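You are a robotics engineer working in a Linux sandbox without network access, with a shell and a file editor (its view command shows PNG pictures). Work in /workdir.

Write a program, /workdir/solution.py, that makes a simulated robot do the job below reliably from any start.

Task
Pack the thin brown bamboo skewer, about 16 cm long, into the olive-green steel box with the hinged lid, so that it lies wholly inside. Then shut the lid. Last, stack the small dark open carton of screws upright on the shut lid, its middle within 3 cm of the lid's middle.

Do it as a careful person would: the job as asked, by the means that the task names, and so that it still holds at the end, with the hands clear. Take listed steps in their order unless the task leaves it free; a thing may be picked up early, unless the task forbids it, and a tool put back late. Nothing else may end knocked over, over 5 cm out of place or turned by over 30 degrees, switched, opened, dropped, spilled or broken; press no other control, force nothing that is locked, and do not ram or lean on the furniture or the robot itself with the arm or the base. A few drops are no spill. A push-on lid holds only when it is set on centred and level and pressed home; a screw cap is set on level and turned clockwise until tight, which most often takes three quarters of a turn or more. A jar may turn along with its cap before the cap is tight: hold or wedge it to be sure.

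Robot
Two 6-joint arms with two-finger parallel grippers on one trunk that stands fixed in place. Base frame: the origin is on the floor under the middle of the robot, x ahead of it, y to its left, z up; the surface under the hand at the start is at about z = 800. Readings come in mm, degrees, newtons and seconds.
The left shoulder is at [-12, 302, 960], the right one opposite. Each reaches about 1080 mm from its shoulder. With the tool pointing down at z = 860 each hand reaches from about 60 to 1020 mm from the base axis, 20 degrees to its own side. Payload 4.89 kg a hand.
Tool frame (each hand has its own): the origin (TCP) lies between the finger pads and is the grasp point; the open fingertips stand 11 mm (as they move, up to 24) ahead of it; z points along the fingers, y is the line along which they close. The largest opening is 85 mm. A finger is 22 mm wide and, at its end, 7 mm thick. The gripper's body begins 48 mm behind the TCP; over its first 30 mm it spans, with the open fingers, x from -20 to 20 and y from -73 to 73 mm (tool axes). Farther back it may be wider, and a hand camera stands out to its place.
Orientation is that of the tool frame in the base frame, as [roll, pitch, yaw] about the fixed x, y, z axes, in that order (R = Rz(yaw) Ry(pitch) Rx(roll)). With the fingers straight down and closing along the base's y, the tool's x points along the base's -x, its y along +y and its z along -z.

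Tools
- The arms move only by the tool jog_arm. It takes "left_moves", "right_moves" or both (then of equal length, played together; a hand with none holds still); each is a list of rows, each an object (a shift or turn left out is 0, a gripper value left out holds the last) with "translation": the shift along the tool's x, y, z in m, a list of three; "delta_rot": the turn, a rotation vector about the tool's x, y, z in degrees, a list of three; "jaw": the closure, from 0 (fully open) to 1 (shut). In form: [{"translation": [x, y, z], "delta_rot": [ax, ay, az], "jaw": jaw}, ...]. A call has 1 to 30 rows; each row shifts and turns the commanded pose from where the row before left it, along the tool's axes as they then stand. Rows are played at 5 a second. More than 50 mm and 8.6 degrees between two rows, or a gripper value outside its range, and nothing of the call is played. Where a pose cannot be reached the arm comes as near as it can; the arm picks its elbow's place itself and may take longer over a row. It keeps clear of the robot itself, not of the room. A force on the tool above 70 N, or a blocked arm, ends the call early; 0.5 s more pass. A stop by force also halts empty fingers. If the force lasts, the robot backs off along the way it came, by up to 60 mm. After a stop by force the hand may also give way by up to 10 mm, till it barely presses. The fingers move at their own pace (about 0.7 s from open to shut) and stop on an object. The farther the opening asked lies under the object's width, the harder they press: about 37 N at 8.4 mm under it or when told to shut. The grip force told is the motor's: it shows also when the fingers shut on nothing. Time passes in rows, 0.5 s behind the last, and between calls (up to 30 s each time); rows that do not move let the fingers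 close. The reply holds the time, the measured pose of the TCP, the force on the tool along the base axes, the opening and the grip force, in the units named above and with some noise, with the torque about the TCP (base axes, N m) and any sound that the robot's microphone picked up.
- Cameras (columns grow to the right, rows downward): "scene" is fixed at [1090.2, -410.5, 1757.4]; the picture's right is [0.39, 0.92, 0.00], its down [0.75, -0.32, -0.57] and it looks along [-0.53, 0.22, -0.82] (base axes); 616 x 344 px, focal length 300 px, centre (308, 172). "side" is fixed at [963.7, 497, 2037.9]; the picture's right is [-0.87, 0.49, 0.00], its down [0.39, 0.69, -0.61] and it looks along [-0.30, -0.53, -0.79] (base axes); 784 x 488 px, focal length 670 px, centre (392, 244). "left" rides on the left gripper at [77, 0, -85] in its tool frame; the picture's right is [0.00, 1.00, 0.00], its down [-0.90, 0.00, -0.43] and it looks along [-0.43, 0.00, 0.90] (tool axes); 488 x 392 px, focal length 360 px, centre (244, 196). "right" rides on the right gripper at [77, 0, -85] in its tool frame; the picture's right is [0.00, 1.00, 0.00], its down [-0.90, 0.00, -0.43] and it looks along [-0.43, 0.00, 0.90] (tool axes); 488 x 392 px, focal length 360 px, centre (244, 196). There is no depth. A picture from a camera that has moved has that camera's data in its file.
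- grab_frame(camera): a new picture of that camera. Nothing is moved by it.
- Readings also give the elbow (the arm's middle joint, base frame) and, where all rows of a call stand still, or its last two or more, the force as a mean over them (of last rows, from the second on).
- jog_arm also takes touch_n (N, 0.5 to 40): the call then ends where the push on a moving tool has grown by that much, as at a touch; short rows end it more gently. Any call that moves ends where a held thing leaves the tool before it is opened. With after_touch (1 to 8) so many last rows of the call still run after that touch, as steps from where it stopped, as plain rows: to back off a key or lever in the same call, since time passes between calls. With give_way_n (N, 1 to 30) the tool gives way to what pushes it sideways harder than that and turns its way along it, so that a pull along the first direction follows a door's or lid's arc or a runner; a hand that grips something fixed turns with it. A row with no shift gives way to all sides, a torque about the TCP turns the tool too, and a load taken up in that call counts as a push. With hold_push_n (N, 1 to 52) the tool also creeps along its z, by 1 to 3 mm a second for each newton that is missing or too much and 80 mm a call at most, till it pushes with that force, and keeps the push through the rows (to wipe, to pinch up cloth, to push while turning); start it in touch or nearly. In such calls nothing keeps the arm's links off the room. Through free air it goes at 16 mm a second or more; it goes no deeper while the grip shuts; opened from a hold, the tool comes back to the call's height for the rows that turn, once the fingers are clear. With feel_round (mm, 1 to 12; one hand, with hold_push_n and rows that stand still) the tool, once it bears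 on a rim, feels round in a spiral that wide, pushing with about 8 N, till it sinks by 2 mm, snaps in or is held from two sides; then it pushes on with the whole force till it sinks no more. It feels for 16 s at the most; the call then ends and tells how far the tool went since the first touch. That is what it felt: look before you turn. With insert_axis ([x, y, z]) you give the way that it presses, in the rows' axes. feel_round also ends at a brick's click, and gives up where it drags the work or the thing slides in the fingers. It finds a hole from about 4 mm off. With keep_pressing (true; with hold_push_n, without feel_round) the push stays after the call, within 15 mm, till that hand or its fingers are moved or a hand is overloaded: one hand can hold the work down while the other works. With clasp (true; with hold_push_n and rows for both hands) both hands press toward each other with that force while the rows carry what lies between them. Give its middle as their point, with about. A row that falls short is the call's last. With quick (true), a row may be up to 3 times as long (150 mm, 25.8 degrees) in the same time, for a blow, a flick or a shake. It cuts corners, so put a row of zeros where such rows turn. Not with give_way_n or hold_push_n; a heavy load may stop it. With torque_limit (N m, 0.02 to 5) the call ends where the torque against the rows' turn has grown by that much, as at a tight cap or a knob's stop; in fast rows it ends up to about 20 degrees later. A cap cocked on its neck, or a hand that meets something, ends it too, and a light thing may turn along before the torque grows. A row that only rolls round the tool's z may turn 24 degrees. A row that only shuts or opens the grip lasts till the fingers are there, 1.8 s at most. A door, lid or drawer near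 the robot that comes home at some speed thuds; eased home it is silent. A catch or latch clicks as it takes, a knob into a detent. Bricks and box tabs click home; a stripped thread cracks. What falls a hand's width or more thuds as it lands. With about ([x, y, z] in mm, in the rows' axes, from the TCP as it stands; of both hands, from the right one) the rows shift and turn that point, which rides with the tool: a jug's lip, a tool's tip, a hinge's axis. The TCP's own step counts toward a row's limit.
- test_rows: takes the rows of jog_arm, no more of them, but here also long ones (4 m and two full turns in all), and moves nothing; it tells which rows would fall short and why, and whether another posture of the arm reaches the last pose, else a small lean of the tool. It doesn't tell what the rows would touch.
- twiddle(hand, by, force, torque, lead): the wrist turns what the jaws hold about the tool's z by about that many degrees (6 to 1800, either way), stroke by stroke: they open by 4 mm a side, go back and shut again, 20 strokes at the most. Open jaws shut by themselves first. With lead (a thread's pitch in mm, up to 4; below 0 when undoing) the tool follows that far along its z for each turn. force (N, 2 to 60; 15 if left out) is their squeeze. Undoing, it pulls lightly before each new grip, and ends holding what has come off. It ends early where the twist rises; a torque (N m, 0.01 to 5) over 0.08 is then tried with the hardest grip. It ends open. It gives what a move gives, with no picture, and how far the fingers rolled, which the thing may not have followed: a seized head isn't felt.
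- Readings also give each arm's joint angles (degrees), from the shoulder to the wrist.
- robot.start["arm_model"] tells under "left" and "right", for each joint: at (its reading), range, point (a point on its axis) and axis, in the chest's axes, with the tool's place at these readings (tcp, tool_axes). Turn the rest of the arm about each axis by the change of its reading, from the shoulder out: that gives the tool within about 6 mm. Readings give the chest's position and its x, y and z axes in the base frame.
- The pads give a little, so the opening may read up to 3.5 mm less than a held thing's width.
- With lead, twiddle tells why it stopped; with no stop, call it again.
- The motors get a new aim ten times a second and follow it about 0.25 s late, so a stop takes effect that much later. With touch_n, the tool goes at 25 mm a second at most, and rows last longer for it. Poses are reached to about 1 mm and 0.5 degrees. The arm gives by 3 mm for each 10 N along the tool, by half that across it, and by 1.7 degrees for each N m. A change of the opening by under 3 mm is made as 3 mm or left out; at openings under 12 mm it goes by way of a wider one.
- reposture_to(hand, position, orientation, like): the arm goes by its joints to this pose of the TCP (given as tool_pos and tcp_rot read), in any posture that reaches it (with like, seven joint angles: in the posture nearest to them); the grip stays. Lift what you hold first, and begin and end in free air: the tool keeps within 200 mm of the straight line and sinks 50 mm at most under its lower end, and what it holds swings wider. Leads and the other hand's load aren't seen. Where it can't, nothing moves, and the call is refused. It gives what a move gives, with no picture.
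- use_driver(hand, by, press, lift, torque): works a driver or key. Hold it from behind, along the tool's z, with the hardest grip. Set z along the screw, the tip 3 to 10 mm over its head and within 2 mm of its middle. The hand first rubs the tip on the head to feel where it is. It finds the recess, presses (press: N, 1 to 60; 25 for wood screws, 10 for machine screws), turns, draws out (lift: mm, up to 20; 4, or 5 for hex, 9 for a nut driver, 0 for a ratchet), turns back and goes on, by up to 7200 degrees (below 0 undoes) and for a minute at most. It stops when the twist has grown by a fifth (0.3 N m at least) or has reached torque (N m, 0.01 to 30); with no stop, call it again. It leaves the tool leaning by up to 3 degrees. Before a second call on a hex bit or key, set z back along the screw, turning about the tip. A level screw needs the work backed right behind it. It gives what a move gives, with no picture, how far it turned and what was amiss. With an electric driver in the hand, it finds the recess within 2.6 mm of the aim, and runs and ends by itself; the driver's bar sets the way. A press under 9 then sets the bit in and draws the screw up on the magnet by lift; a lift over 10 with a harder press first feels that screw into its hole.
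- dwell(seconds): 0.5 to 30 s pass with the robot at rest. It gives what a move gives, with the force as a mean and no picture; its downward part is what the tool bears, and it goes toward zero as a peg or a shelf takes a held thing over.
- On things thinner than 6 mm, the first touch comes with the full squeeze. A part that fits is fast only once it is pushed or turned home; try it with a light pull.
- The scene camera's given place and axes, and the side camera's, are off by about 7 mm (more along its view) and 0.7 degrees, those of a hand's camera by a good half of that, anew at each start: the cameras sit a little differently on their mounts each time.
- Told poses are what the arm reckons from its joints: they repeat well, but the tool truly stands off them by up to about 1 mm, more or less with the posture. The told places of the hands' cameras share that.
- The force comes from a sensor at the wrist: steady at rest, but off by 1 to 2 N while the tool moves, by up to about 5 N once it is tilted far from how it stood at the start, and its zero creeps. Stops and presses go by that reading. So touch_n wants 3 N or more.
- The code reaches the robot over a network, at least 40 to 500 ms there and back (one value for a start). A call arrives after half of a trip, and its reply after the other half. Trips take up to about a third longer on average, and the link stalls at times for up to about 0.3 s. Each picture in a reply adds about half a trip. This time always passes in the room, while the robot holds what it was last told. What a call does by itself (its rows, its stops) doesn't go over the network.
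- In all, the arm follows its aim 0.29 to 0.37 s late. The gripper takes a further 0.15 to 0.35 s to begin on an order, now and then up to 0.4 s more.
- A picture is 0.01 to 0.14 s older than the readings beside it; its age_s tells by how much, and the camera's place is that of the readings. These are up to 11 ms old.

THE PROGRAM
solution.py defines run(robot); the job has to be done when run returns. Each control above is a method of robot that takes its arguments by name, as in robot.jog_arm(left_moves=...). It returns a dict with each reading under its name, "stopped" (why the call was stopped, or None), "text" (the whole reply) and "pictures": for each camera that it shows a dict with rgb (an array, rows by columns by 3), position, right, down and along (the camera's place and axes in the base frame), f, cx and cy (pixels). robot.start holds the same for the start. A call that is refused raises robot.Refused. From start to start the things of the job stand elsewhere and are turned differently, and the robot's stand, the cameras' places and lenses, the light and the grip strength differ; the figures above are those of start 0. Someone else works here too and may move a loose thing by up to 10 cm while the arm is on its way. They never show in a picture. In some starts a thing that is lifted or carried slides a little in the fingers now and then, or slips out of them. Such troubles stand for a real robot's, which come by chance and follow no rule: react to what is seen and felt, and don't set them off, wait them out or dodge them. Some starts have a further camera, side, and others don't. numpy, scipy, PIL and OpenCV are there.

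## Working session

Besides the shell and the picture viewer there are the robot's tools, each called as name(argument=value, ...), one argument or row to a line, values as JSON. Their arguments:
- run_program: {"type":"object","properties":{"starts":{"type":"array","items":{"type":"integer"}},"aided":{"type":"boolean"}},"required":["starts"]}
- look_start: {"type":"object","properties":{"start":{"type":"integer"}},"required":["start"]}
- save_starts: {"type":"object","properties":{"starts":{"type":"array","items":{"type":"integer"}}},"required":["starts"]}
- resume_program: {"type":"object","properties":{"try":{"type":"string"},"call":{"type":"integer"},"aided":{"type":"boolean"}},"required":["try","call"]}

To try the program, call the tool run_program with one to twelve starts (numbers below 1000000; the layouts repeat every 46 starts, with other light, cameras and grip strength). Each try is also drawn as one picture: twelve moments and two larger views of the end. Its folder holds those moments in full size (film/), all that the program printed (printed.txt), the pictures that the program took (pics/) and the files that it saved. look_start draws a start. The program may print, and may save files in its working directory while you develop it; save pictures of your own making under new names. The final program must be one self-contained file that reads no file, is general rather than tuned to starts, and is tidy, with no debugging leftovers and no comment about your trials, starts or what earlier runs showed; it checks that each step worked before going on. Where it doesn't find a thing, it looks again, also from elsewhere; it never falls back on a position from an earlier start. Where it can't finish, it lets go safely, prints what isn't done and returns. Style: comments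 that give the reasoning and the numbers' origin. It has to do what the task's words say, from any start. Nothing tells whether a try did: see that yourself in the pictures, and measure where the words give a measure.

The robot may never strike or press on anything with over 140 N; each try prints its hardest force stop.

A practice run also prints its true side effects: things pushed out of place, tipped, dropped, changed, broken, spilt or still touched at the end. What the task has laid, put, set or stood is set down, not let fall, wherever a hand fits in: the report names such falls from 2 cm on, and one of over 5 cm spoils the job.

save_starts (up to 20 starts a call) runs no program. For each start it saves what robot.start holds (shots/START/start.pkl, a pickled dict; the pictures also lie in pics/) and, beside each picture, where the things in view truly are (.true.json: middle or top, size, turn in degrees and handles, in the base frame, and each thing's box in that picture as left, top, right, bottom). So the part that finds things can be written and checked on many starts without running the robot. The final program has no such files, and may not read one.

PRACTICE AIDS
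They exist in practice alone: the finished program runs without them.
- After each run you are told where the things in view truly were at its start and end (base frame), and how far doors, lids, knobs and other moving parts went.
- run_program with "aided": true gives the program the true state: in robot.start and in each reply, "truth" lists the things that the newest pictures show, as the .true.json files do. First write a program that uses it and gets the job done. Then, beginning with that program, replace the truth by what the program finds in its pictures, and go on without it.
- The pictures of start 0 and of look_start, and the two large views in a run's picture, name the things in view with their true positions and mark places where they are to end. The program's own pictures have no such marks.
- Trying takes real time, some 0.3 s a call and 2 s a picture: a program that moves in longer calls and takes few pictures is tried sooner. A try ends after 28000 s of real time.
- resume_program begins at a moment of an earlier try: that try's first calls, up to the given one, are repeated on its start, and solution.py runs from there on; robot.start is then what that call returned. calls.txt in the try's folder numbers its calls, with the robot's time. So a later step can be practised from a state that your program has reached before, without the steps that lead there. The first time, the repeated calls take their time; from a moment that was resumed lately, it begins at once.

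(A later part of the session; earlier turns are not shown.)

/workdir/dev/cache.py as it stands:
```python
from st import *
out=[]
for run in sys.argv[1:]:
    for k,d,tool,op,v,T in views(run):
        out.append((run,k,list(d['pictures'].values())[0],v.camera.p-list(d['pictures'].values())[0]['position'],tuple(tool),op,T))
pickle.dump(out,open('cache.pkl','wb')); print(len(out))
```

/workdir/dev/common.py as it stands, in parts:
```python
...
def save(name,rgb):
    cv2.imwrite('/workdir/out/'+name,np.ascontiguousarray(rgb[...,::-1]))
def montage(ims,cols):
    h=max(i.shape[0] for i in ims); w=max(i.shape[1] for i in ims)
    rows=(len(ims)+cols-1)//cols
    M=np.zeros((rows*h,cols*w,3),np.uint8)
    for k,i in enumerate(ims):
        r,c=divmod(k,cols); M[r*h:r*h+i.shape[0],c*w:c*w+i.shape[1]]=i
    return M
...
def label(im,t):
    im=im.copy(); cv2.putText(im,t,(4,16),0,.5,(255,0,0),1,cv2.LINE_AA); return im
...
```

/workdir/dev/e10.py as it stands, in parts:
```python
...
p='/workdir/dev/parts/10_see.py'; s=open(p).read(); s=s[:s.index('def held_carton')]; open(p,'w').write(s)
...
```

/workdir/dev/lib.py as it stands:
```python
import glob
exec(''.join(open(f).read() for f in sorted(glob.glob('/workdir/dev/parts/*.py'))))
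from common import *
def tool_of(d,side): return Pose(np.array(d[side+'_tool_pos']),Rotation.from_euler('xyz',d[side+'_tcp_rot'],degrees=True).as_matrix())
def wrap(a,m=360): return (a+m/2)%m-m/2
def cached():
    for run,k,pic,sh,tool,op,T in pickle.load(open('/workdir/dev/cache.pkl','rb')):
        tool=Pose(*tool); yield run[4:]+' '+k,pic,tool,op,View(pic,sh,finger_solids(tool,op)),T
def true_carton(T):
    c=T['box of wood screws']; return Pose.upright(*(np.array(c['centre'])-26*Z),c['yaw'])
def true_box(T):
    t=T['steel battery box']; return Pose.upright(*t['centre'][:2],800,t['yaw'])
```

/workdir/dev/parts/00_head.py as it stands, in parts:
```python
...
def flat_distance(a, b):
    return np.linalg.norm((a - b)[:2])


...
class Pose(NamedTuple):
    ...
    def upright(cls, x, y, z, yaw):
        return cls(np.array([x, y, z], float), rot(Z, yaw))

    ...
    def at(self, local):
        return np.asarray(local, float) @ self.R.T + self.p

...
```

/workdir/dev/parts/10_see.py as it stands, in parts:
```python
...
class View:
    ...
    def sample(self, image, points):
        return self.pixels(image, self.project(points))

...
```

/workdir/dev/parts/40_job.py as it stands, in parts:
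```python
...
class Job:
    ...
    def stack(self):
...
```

View /workdir/out/m.png

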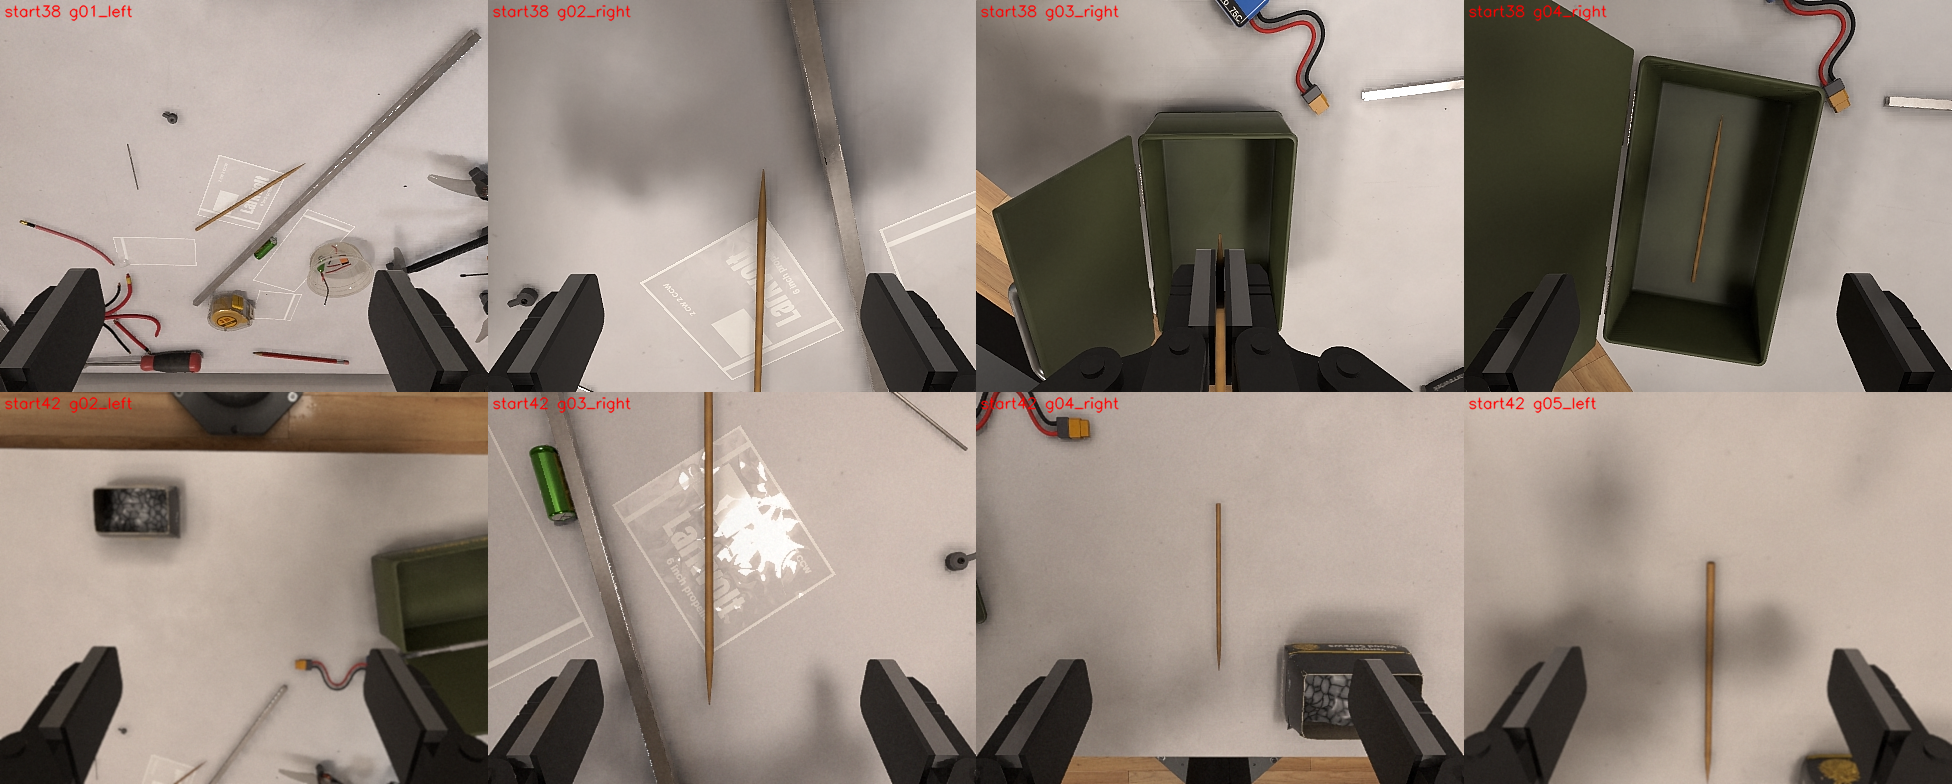

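```bash
cd /workdir/dev; python3 cache.py $(ls ../runs | grep -E '^(015|016|017|018)'); cat > e24.py <<'EOF'
from lib import *
ims=[]
for name,pic,tool,op,v,T in cached():
    s=T.get('long bamboo skewer')
    if not s or op<80 or tool.p[2]>900 or s['centre'][0]<840: continue
    s=Pose.upright(*s['centre'][:2],800.5,s['yaw'])
    if flat_distance(s.p,tool.p)>100: continue
    xs=np.arange(-100,100,.5); ys=np.arange(70,-70,-.5)
    P=s.at(np.stack(np.broadcast_arrays(xs[None,:],ys[:,None],0.),-1))
    im=np.stack([v.sample(np.float32(pic['rgb'][...,k]),P) for k in range(3)],-1).astype(np.uint8)
    for g in (-57,57): cv2.rectangle(im,(200+2*(g-11),140-32),(200+2*(g+11),140+32),(255,0,0),1)
    ims.append(label(im,name))
print(len(ims))
f=sorted(glob.glob('/workdir/runs/018_start38/film/*'))
save('m.png',montage(ims[::3][:12],4))
from PIL import Image
save('m2.png',montage([label(np.array(Image.open(x).convert('RGB')),x[-10:]) for x in (f[0],f[3],f[4],f[11])],2))
EOF
python3 e24.py
```

```text
583
38
```

View /workdir/out/m.png

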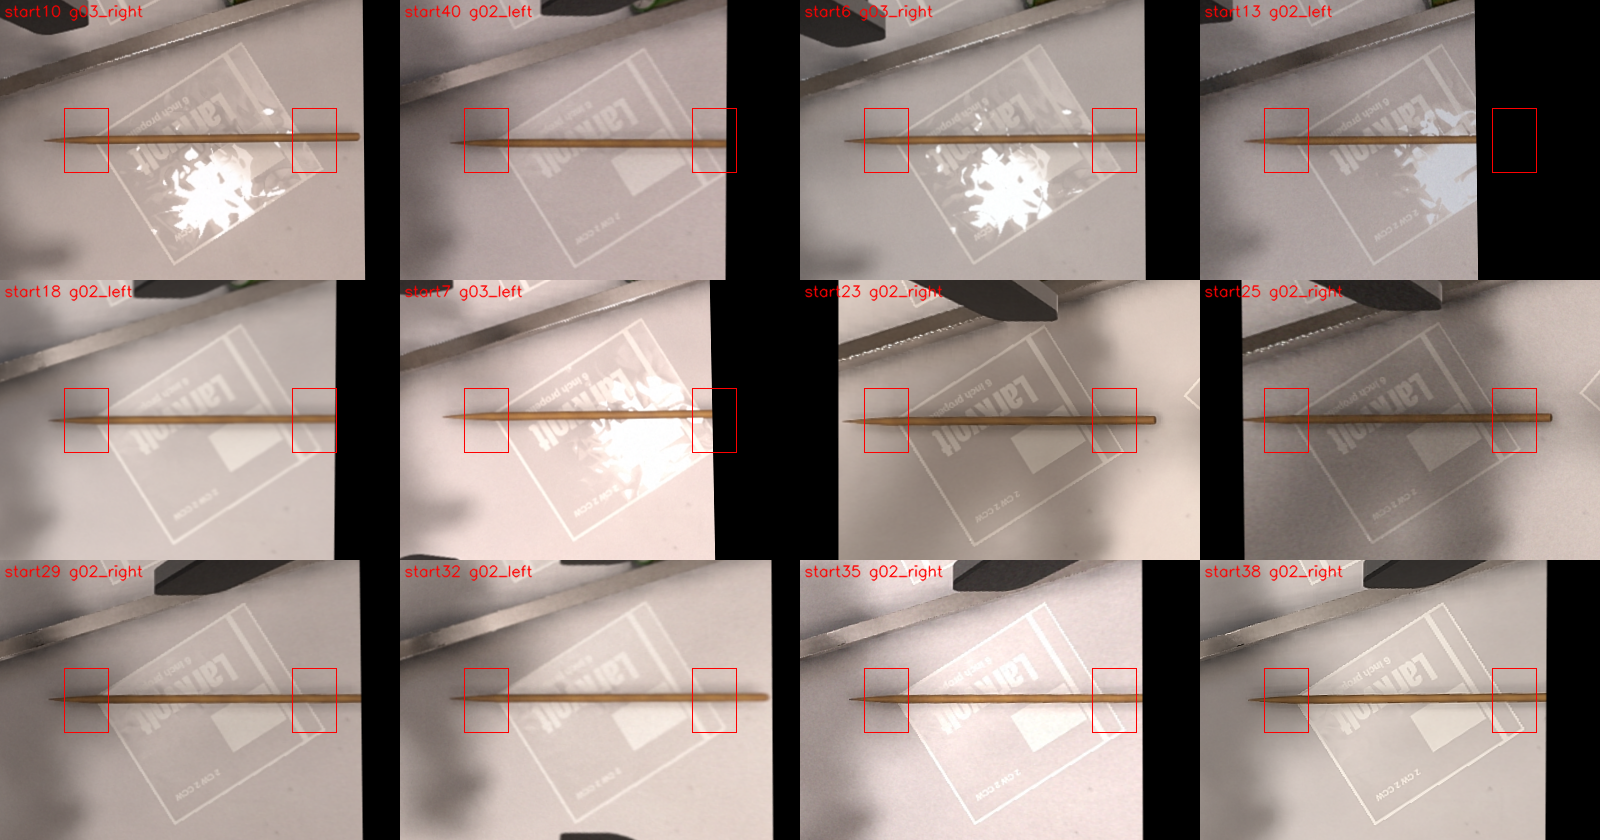

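View /workdir/out/m2.png

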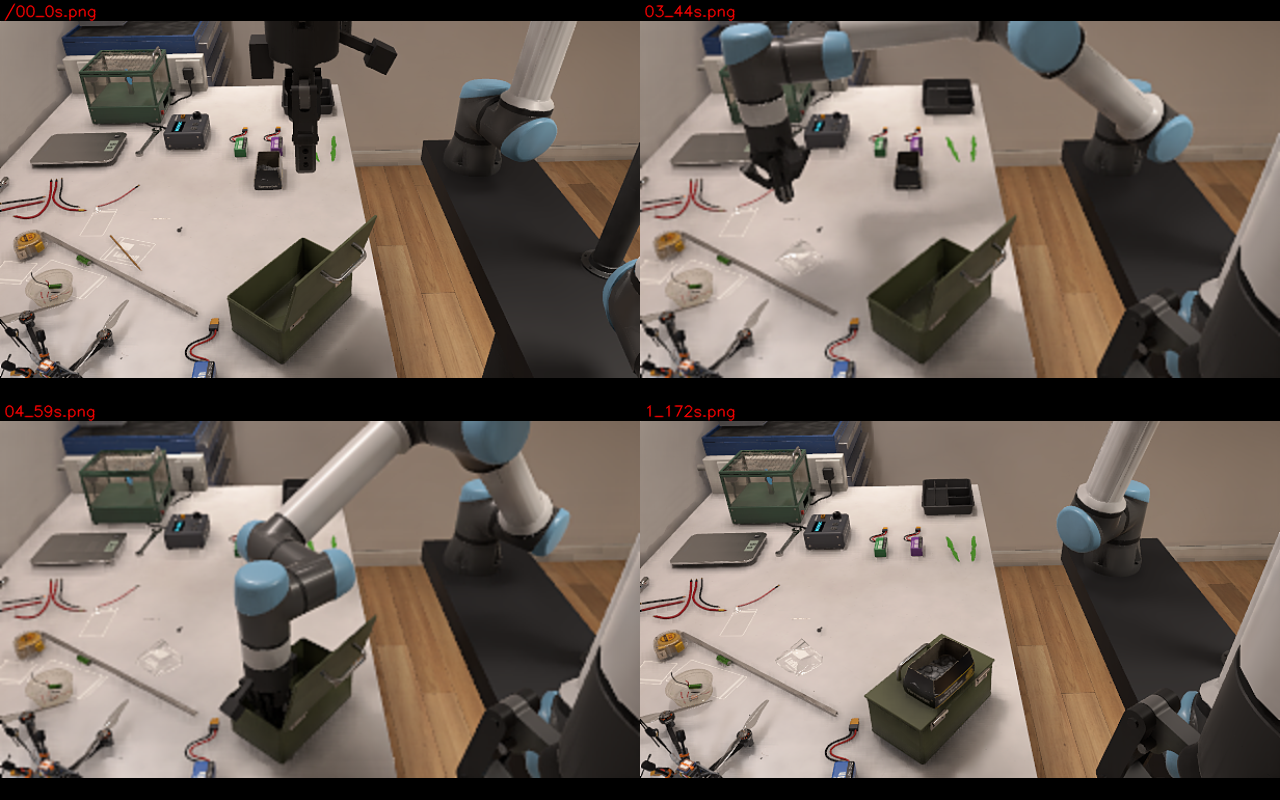

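```bash
cd /workdir/dev; cat parts/00_head.py parts/10_see.py
```

```text
"""Pack the bamboo skewer into the olive steel box, shut the lid, stack the carton of screws on it.

Units are mm, degrees and newtons, in the robot's base frame unless said otherwise.
The file goes from geometry over seeing, arm model and planning to the job itself.
"""
import itertools
from typing import NamedTuple

import cv2
import numpy as np
from scipy.spatial.distance import cdist
from scipy.spatial.transform import Rotation

# ----------------------------------------------------------------------------- shapes
X, Y, Z = np.eye(3)
TABLE_Z = 800.0            # given to within a little; every set-down ends by touch
REACH = ((250, 1100), (-750, 750))   # x and y range of the bench that the arms can serve

SKEWER_LENGTH, SKEWER_RADIUS = 154.0, 2.0

# Box frame: origin on the table under its middle, x along it, y toward the hinge.
BOX_HALF = np.array([100.0, 60.0, 42.5])
BOX_WALL, BOX_FLOOR = 3.0, 4.0
HINGE = np.array([0.0, 63.0, 86.0])
# Lid frame: origin on the hinge, the box's axes when shut. Open, it rests 105 degrees up.
LID_OPEN = 105.0
LID_MIDDLE, LID_HALF = np.array([0.0, -63.0, 2.5]), np.array([102.0, 62.0, 2.5])
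LID_TOP = 91.0             # height of the shut lid's face over the table
OPEN_HEIGHT = 210.0        # of the open lid's edge
BAR = np.array([0.0, -103.0, 32.5])   # middle of the handle's bar
BAR_HALF_LENGTH, BAR_RADIUS = 48.0, 4.0

# The carton is widest half way up; above that it tapers to a pale cut rim.
CARTON_HALF = np.array([56.0, 36.0, 26.0])
RIM_HALF = np.array([47.0, 28.0])
RIM = np.array([(x * RIM_HALF[0], y * RIM_HALF[1], 55.0) for x in (-1, 1) for y in (-1, 1)])

FULL_OPENING = 85.0
PAD_HALF_WIDTH, PAD_THICKNESS = 11.0, 7.0
CAMERA_AT, CAMERA_TILT = np.array([77.0, 0.0, -85.0]), 25.5     # the hand's camera in the tool frame

CLUTTER_Z = TABLE_Z + 110  # other loose things on the bench stay under this
LOOKOUT_X = 760.0          # farther out, lamps and the like may hang over the bench
TRAVEL_STEP = 36.0         # mm a row, that is 180 mm a second
TRAVEL_MARGIN = 25.0
RISE = 145.0               # lifts a thing from the bench over the clutter
TRIES = 10                 # for each of the three steps
SELF_MARGIN = 15.0         # the controller keeps an arm about this far from itself and the trunk,
ARM_MARGIN = 65.0          # and this far from the other arm


def tip_length(opening):
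    """How far the fingertips stand ahead of the TCP: they swing on 57 mm links, 11 to 24.6 mm."""
    return np.sqrt(57.15 ** 2 - (opening / 2 - 5.2) ** 2) - 32.3


# ----------------------------------------------------------------------------- geometry
def unit(v):
    return np.asarray(v, float) / np.linalg.norm(v)


def flat_distance(a, b):
    return np.linalg.norm((a - b)[:2])


def rot(axis, degrees):
    x, y, z = axis
    k = np.array([[0, -z, y], [z, 0, -x], [-y, x, 0]])
    a = np.radians(degrees)
    return np.eye(3) + np.sin(a) * k + (1 - np.cos(a)) * k @ k


def turn_between(a, b):
    """Rotation vector in degrees, about a's own axes, that turns a into b."""
    return Rotation.from_matrix(a.T @ b).as_rotvec(degrees=True)


def pointing_down(heading):
    """Tool axes with the fingers straight down and the tool's x (camera side) along heading."""
    x = unit([heading[0], heading[1], 0.0])
    return np.column_stack([x, np.cross(x, Z), -Z])


class Pose(NamedTuple):
    p: np.ndarray
    R: np.ndarray

    @classmethod
    def upright(cls, x, y, z, yaw):
        return cls(np.array([x, y, z], float), rot(Z, yaw))

    @property
    def yaw(self):
        return np.degrees(np.arctan2(self.R[1, 0], self.R[0, 0]))

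    def at(self, local):
        return np.asarray(local, float) @ self.R.T + self.p

    def local(self, points):
        return (np.asarray(points, float) - self.p) @ self.R

    def __matmul__(self, other):
        return Pose(self.at(other.p), self.R @ other.R)

    @property
    def inverse(self):
        return Pose(-self.p @ self.R, self.R.T)

    def turned(self, axis, degrees):
        return Pose(self.p, self.R @ rot(axis, degrees))

    def shifted(self, by):
        return Pose(self.p + by, self.R)

    def headed(self, yaw):
        """The same place and lean, turned about the vertical to this yaw."""
        return Pose(self.p, rot(Z, yaw - self.yaw) @ self.R)

    def toward(self, other, t):
        turn = Rotation.from_rotvec(turn_between(self.R, other.R) * t, degrees=True)
        return Pose(self.p + (other.p - self.p) * t, self.R @ turn.as_matrix())


def lattice(*axes):
    return np.array(list(itertools.product(*axes)), float)


def corners(middle, half):
    return middle + lattice((-1, 1), (-1, 1), (-1, 1)) * half


def both_ways(pose):
    return [pose, pose.turned(Z, 180)]


def lid_frame(box, angle):
    return Pose(box.at(HINGE), box.R @ rot(X, -angle))


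def spun(points, yaws):
    """The points turned about z by each of the yaws: an array yaws x points x 3."""
    return np.stack([points @ rot(Z, yaw).T for yaw in yaws])


# ----------------------------------------------------------------------------- seeing
def ramp(value, zero, one):
    return np.clip((value - zero) / (one - zero), 0, 1)


def bench_white(rgb):
    """Colour of the white bench in this picture: the brighter half of its nearly grey pixels."""
    px = rgb[::4, ::4].reshape(-1, 3) + 1.0
    grey = px[(px.max(1) < 1.45 * px.min(1)) & (px.mean(1) > 60)]
    if len(grey) < 100:
        return np.full(3, 190.0)
    return np.median(grey[grey.mean(1) >= np.median(grey.mean(1))], axis=0)


class View:
    """One picture with its camera, and maps of the colours that matter."""

    def __init__(self, picture, shift=np.zeros(3), blockers=()):
        """shift corrects the camera's place; blockers are convex solids in front of the lens."""
        self.camera = Pose(np.asarray(picture["position"], float) + shift,
                           np.column_stack([picture[k] for k in ("right", "down", "along")]))
        self.f, self.centre = picture["f"], np.array([picture["cx"], picture["cy"]]) - 0.5
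        rgb = cv2.GaussianBlur(np.asarray(picture["rgb"], np.float32), (0, 0), 0.7)
        # Dividing by the bench's white takes out exposure and colour cast.
        rgb = ((rgb + 4) / (bench_white(rgb) + 4)).astype(np.float32)
        self.light = np.ascontiguousarray(rgb[..., 1])
        red, blue = np.log(rgb[..., 0] / self.light), np.log(rgb[..., 2] / self.light)
        # In log ratios to green, (red, blue) is about (-0.04, -0.25) for the olive paint,
        # (0.25, -0.4) for bamboo and the wooden floor, and (0, 0) for all grey things.
        self.olive = (ramp(blue, -0.04, -0.14) * ramp(red, 0.12, 0.05) * ramp(red, -0.22, -0.14)
                      * ramp(self.light, 0.9, 0.75))
        # In deep shadow, as on the box's inner walls, the ratios are mere grain.
        self.brown = np.clip(np.minimum(red, -0.8 * blue), 0, 0.3) * ramp(self.light, 0.06, 0.16)
        self.dark = ramp(self.light, 0.8, 0.5)
        self.grey = ramp(np.hypot(red, blue), 0.2, 0.1)
        self.free = np.ones(self.light.shape, np.float32)
        for solid in blockers:
            self.mask(solid)

    def mask(self, solid):
        cv2.fillConvexPoly(self.free, cv2.convexHull(np.int32(self.project(solid))), 0)

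    def project(self, points):
        c = self.camera.local(points)
        return self.centre + self.f * c[..., :2] / np.maximum(c[..., 2:], 1.0)

    def pixels(self, image, uv):
        """Bilinear values of image at the pixel places uv; 0 outside the picture."""
        flat = np.clip(uv, -10, 10000).reshape(-1, 2).astype(np.float32)
        rows = np.resize(flat, (len(flat) // 1000 + 1, 1000, 2))    # remap wants a 2-d block
        values = cv2.remap(np.float32(image), rows, None, cv2.INTER_LINEAR)
        return values.ravel()[:len(flat)].reshape(uv.shape[:-1])

    def sample(self, image, points):
        return self.pixels(image, self.project(points))

    def sees(self, points):
        return self.sample(self.free, points) > 0.99

    def bare(self, points):
        """Whether all the points show as white bench, if need be in shadow."""
        return self.sample(self.free * self.grey * (self.light > 0.55), points).min() > 0.6


def outline(view, solids):
    """Points on the visible silhouette of the convex solids, and its outward picture normals."""
    flat = [view.project(s).astype(np.float32) for s in solids]
    hulls = [cv2.convexHull(uv, returnPoints=False).ravel() for uv in flat]
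    points, normals = [np.zeros((0, 3))], [np.zeros((0, 2))]
    for k, (solid, uv, hull) in enumerate(zip(solids, flat, hulls)):
        others = [flat[m][hulls[m]] for m in range(len(solids)) if m != k]
        for i, j in zip(hull, np.roll(hull, -1)):
            count = min(int(np.linalg.norm(uv[j] - uv[i]) / 5), 60)      # a point in 5 pixels
            if count < 2:
                continue
            normal = unit([uv[j, 1] - uv[i, 1], uv[i, 0] - uv[j, 0]])
            normal *= np.sign(normal @ (uv[i] - uv.mean(0)))
            edge = np.linspace(solid[i], solid[j], count + 2)[1:-1]
            beyond = view.project(edge) + 3 * normal
            keep = view.pixels(view.free, beyond) * view.pixels(view.free, beyond - 6 * normal) > 0.99
            for other in others:
                keep &= [cv2.pointPolygonTest(other, tuple(b), False) < 0 for b in beyond]
            points.append(edge[keep])
            normals.append(np.tile(normal, (keep.sum(), 1)))
    return np.vstack(points), np.vstack(normals)


def step_edge(view, image):
    """Edge measure: how much higher image is just inside the outline than just outside it."""
    return lambda uv, normals, gap: view.pixels(image, uv - gap * normals) - view.pixels(image, uv + gap * normals)


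def rim_edge(view):
    """Edge measure: how much lighter it is on the outline, which may be a thin line, than inside it."""
    def measure(uv, normals, gap):
        line = np.max([view.pixels(view.light, uv + k * (gap - 1) * normals) for k in (-1, -0.5, 0, 0.5, 1)], axis=0)
        return line - view.pixels(view.light, uv - (1.3 * gap + 2) * normals)
    return measure


def contrast(view, edge, points, normals, gap):
    """The edge measure at each point of an outline, taken gap pixels wide; 0 where it is hidden."""
    uv = view.project(points)
    seen = view.pixels(view.free, uv + gap * normals) * view.pixels(view.free, uv - gap * normals)
    return seen * edge(uv, normals, gap)


def fit_outline(view, edge, shape, pose, span, enough):
    """Slide and turn an upright thing by up to about span till its outline lies on edges.

    shape(pose) gives its convex solids; a contrast over enough counts no more. Returns the pose,
    and the contrast and place in the thing's frame of each point of the outline.
    """
    step = span / 4
    per_mm = view.f / max(view.camera.local(pose.p)[2], 50.0)
    for reach in (4, 2, 2, 2, 2, 2):
        points, normals = outline(view, shape(pose))
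        if len(points) < 12:
            return pose, np.zeros(0), np.zeros((0, 3))
        gap = np.clip(0.8 * step * per_mm, 1.2, 8)       # wide enough to bridge a step of the search
        ticks = np.arange(-reach, reach + 1) * step
        yaws = np.degrees(ticks / np.linalg.norm((points - pose.p)[:, :2], axis=1).max())
        shifts = lattice(ticks, ticks, [0])
        moved = spun(points - pose.p, yaws)[:, None] + (pose.p + shifts)[None, :, None]
        score = np.clip(contrast(view, edge, moved, normals, gap), -0.1, enough).mean(-1)
        i, j = np.unravel_index(score.argmax(), score.shape)
        pose = Pose(pose.p + shifts[j], rot(Z, yaws[i]) @ pose.R)
        step /= 2
    points, normals = outline(view, shape(pose))
    return pose, contrast(view, edge, points, normals, 1 + 1.6 * per_mm), pose.local(points)


def finger_solids(tool, opening):
    """All that the two fingers may hide from the hand's camera, with 4 mm to spare."""
    inner, tip = opening / 2 - 4, tip_length(opening) + 4
    pad = lattice((-PAD_HALF_WIDTH - 4, PAD_HALF_WIDTH + 4), (inner, inner + PAD_THICKNESS + 12), (tip - 25, tip))
    finger = np.vstack([pad, lattice((-20, 20), (inner - 12, 75), (-45,))])
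    return [tool.at(finger * [1, sign, 1]) for sign in (-1, 1)]


def camera_shift(picture, tool, opening):
    """Error of the hand camera's told place, in tool axes, from where the open finger pads show.

    The mount is off by some 4 mm, as much as the play of the grasps. Returns the shift and the
    share of the pads' outline that was found.
    """
    view = View(picture)
    # Three edges of each pad stand out against the background: across the tip, along the tip and
    # down the far side. The tip is rounded, so it shows about 2 mm short.
    half, tip = opening / 2, tip_length(opening) - 2
    edges = [((9.5, half + 1.5, tip), (9.5, half + 5.5, tip), 10), ((7, half, tip), (-7, half, tip), 10),
             ((-PAD_HALF_WIDTH, half, tip - 3), (-PAD_HALF_WIDTH, half, tip - 26), 14)]
    points, normals = [], []
    for (a, b, count), mirror in itertools.product(edges, ([1, -1, 1], [1, 1, 1])):
        points.append(tool.at(np.linspace(a, b, count) * mirror))
        (u0, v0), (u1, v1) = view.project(points[-1][[0, -1]])
        normals.append(np.tile(unit([v1 - v0, u0 - u1]) * np.sign(b[1] - a[1] or -1) * mirror[1], (count, 1)))
    points, normals = np.vstack(points), np.vstack(normals)
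    edge, shift = step_edge(view, -view.light), np.zeros(3)
    # While the steps are coarse, any clear edge counts in full; the last ones climb to its steepest place.
    for step, reach, enough in ((1.5, 7, 0.25), (0.7, 2, 0.25), (0.35, 3, 1.0), (0.17, 3, 1.0)):
        ticks = np.arange(-reach, reach + 1) * step
        shifts = shift + lattice(ticks, ticks, ticks)
        found = contrast(view, edge, points - (shifts @ tool.R.T)[:, None], normals, 1 + 2 * step)
        best = np.clip(found, -0.1, enough).mean(1).argmax()
        shift = shifts[best]
    return shift, np.mean(found[best] > 0.1)


def agreed(views, image_of, points):
    """Mean of image_of(view) at the points over the views that show them; 0 where none does."""
    seen = sum(v.sees(points).astype(float) for v in views)
    return sum(v.sample(image_of(v) * v.free, points) for v in views) / np.maximum(seen, 1)


def best_places(score_at, seeds, yaws, apart, least):
    """Up to four distinct poses that score_at(places, yaw) rates over least, best first."""
    score = np.array([score_at(seeds, yaw) for yaw in yaws]) if len(seeds) else np.zeros(0)
    found = []
    while len(found) < 4 and score.size and score.max() > least:
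        i, j = np.unravel_index(score.argmax(), score.shape)
        found.append(Pose.upright(*seeds[j], yaws[i]))
        alike = np.cos(np.radians(yaws - yaws[i])) > np.cos(np.radians(apart[1]))
        score[np.outer(alike, np.linalg.norm(seeds - seeds[j], axis=1) < apart[0])] = 0
    return found


def bench_grid(step, z):
    return lattice(np.arange(*REACH[0], step), np.arange(*REACH[1], step), [z])


def box_solids(box, angle):
    return [box.at(corners(Z * BOX_HALF[2], BOX_HALF)),
            lid_frame(box, angle).at(corners(LID_MIDDLE, LID_HALF))]


def guess_box(views, angle):
    """Rough poses of the box, best first: where its body and lid would be olive in all views."""
    body = lattice((-92, -46, 0, 46, 92), (-52, 0, 52), (8, 45, 80))
    plate = LID_MIDDLE + lattice((-92, -46, 0, 46, 92), (-52, -20, 20, 50), (0,))
    model = np.vstack([body, lid_frame(Pose(np.zeros(3), np.eye(3)), angle).at(plate)])
    grid = bench_grid(10, TABLE_Z)
    core = agreed(views, lambda v: v.olive, grid[:, None] + lattice((-25, 25), (-25, 25), (30, 60))).mean(1)
    seeds = grid[core > max(0.25, 0.6 * core.max())]

    def score_at(places, yaw):
        return agreed(views, lambda v: v.olive, places[:, None] + model @ rot(Z, yaw).T).mean(1)

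    return best_places(score_at, seeds, np.arange(0, 360, 6), (150, 60), 0.3)


class BoxFit(NamedTuple):
    pose: Pose
    lid_angle: float
    support: float      # the share of the outline that shows as an edge, at the ends or the sides if less there


def fit_box(view, box, angle, span):
    """Fit the box, known to about span and with its lid at angle, to a near view."""
    # Olive parts it from the floor; darkness from the bench where glare washes the colour out.
    edge = step_edge(view, 0.6 * view.olive + 0.8 * np.clip(1 - view.light, 0, 0.7))
    box, found, local = fit_outline(view, edge, lambda pose: box_solids(pose, angle), box, span, 0.5)
    # Ends and sides count apart: the sides alone would fit a box that was slid lengthwise.
    ends = np.abs(local[:, 0]) > BOX_HALF[0] - 0.1
    shares = [ramp(found[part], 0.06, 0.2).mean() for part, least in ((ends, 20), (~ends, 8)) if part.sum() >= least]
    return BoxFit(box, angle, min(shares) if len(found) >= 30 else 0.0)


def lid_stands(view, box):
    """Whether it is olive where an open lid would jut out past the shut box, on either long side."""
    shut = cv2.convexHull(np.float32(view.project(np.vstack(box_solids(box, 0)))))
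    for way in both_ways(box):
        plate = lid_frame(way, LID_OPEN).at(LID_MIDDLE + lattice(np.arange(-95, 96, 10), np.arange(-55, 56, 10), [0]))
        beyond = view.sees(plate) & [cv2.pointPolygonTest(shut, tuple(uv), True) < -4 for uv in view.project(plate)]
        if beyond.any() and view.sample(view.olive, plate[beyond]).mean() > 0.3:
            return True
    return False


def fit_box_and_lid(view, box):
    """Fits for a box that is known only roughly, and whose lid may be open or shut."""
    wide, shut = (fit_box(view, box, angle, 24) for angle in (LID_OPEN, 0.0))
    # The body of the open box has nearly the outline of the shut one, so that alone proves nothing.
    fits = [wide] if lid_stands(view, shut.pose) else [wide, shut]
    if 0.25 < wide.support < 0.85:
        # Near upright the hinge's friction holds the lid, so it needn't be at its stop.
        others = (fit_box(view, box, angle, 24) for angle in LID_OPEN - np.arange(4, 17, 4))
        fits += [fit for fit in others if fit.support > wide.support + 0.15]
    return fits


def guess_carton(views, z=TABLE_Z):
    """Rough poses of dark grey things of the carton's size with bare bench round them, best first."""
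    inside = lattice((-42, -14, 14, 42), (-22, 0, 22), (10, 40))
    around = np.vstack([lattice((-45, -15, 15, 45), (-50, 50), (0,)), lattice((-70, 70), (-25, 0, 25), (0,))])
    grid = bench_grid(8, z)
    core = agreed(views, lambda v: v.dark * v.grey, grid[:, None] + lattice((-12, 12), (-12, 12), (10, 40)))
    seeds = grid[core.mean(1) > 0.55]

    def score_at(places, yaw):
        turned = rot(Z, yaw).T
        full = agreed(views, lambda v: v.dark * v.grey, places[:, None] + inside @ turned).mean(1)
        # The thing itself hides the bench behind it, so one view that shows it bare is enough.
        bare = np.max([v.sample(1 - v.dark * v.grey, places[:, None] + around @ turned) for v in views], axis=0)
        return full * bare.mean(1) ** 2

    return best_places(score_at, seeds, np.arange(0, 180, 15), (70, 180), 0.3)


def fit_carton(view, carton, span):
    """The carton's pose from its pale rim round the dark inside, and the share found of the worst side."""
    carton, found, local = fit_outline(view, rim_edge(view), lambda pose: [pose.at(RIM)], carton, span, 0.35)
    # Just inside the rim it is dark all round, under half the bench's light. Ragged dark things have
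    # edges everywhere too, but the bench shows through them.
    inside = lattice(np.arange(-44, 45, 2), np.arange(-25, 26, 2), [RIM[0, 2]])
    border = inside[np.any(np.abs(inside[:, :2]) > RIM_HALF - 5, axis=1)]
    if np.percentile(view.sample(view.light, carton.at(border)), 90) > 0.62:
        return carton, 0.0
    sides = [sign * local[:, k] > RIM_HALF[k] - 0.1 for k in (0, 1) for sign in (-1, 1)]
    return carton, min(np.mean(found[side] > 0.08) if side.sum() >= 4 else 0.0 for side in sides)


class Stick(NamedTuple):
    """A straight brown stretch: its two ends, and for each whether it was seen to end there."""
    ends: np.ndarray
    closed: tuple

    @property
    def length(self):
        return np.linalg.norm(self.ends[1] - self.ends[0])

    def misfit(self):
        """How far it is from the skewer's length. The point tapers out of sight, by 8 mm as a rule."""
        return abs(self.length - (SKEWER_LENGTH - 8))

    @property
    def middle(self):
        return self.ends.mean(0)

    @property
    def direction(self):
        return unit(self.ends[1] - self.ends[0])

    @property
    def pose(self):
        """Its frame on the bench."""
        return Pose.upright(*self.middle[:2], TABLE_Z, np.degrees(np.arctan2(*self.direction[1::-1])))


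def trace_stick(view, start, direction):
    """Follow a thin, level brown line that passes near start."""
    along, across = np.arange(-200.0, 201.0), np.arange(-6, 6.1, 0.5)
    for _ in range(3):
        sideways = np.cross(Z, direction)
        strip = start + along[:, None, None] * direction + across[:, None] * sideways
        brown = view.sample(view.brown, strip)
        flank = np.maximum(brown[:, :3].mean(1), brown[:, -3:].mean(1))
        ridge = np.maximum(brown - flank[:, None], 0)
        seen = view.sees(strip[:, 8:17]).all(1)
        height = ridge[:, 6:19].max(1) * seen
        level = np.percentile(height[np.abs(along) < 25], 75)
        if level < 0.04:
            return None
        # Glare may break the line for a few mm; longer gaps end it.
        on = cv2.morphologyEx(np.uint8(height > 0.35 * level)[:, None], cv2.MORPH_CLOSE, np.ones((9, 1))).ravel()
        runs = np.split(np.flatnonzero(on), np.flatnonzero(np.diff(np.flatnonzero(on)) > 1) + 1)
        run = max(runs, key=lambda r: np.sum(np.abs(along[r]) < 40))
        if len(run) < 25:
            return None
        weight = ridge[run] ** 2
        offset = weight @ across / (weight.sum(1) + 1e-9)
        slope, intercept = np.polyfit(along[run], offset, 1, w=height[run] + 1e-6)
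        ends = np.array([start + s * direction + (intercept + slope * s) * sideways for s in along[run[[0, -1]]]])
        start, direction = ends.mean(0), unit(ends[1] - ends[0])
    if np.percentile(np.abs(offset - intercept - slope * along[run]), 85) > 1.2:
        return None                                        # bent like a wire
    if np.median(flank[run]) > 0.1:
        return None                                        # a joint or grain of the wooden floor
    closed = (bool(seen[max(run[0] - 6, 0)]), bool(seen[min(run[-1] + 6, len(along) - 1)]))
    return Stick(ends, closed)


def find_sticks(view, z, centre, radius):
    """Thin straight brown lines at height z within radius of centre, the skewer's length first."""
    ticks = np.arange(-radius, radius, 1.5)
    plane = np.stack(np.broadcast_arrays(centre[0] + ticks[:, None], centre[1] + ticks, z), -1)
    brown = view.sample(view.brown * view.free, plane)
    # A top-hat 13 mm wide keeps thin lines and drops wide brown things such as the floor.
    thin = cv2.morphologyEx(brown, cv2.MORPH_TOPHAT, cv2.getStructuringElement(cv2.MORPH_ELLIPSE, (9, 9)))
    count, labels, stats, _ = cv2.connectedComponentsWithStats(np.uint8(thin > 0.05))
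    sticks = []
    for k in range(1, count):
        if np.hypot(*stats[k, 2:4]) * 1.5 < 30:
            continue
        points = plane[labels == k]
        direction = np.linalg.svd(points - points.mean(0), full_matrices=False)[2][0]
        stick = trace_stick(view, points.mean(0), direction)
        if stick and 50 < stick.length < SKEWER_LENGTH + 20:
            sticks.append(stick)
    return sorted(sticks, key=Stick.misfit)
```

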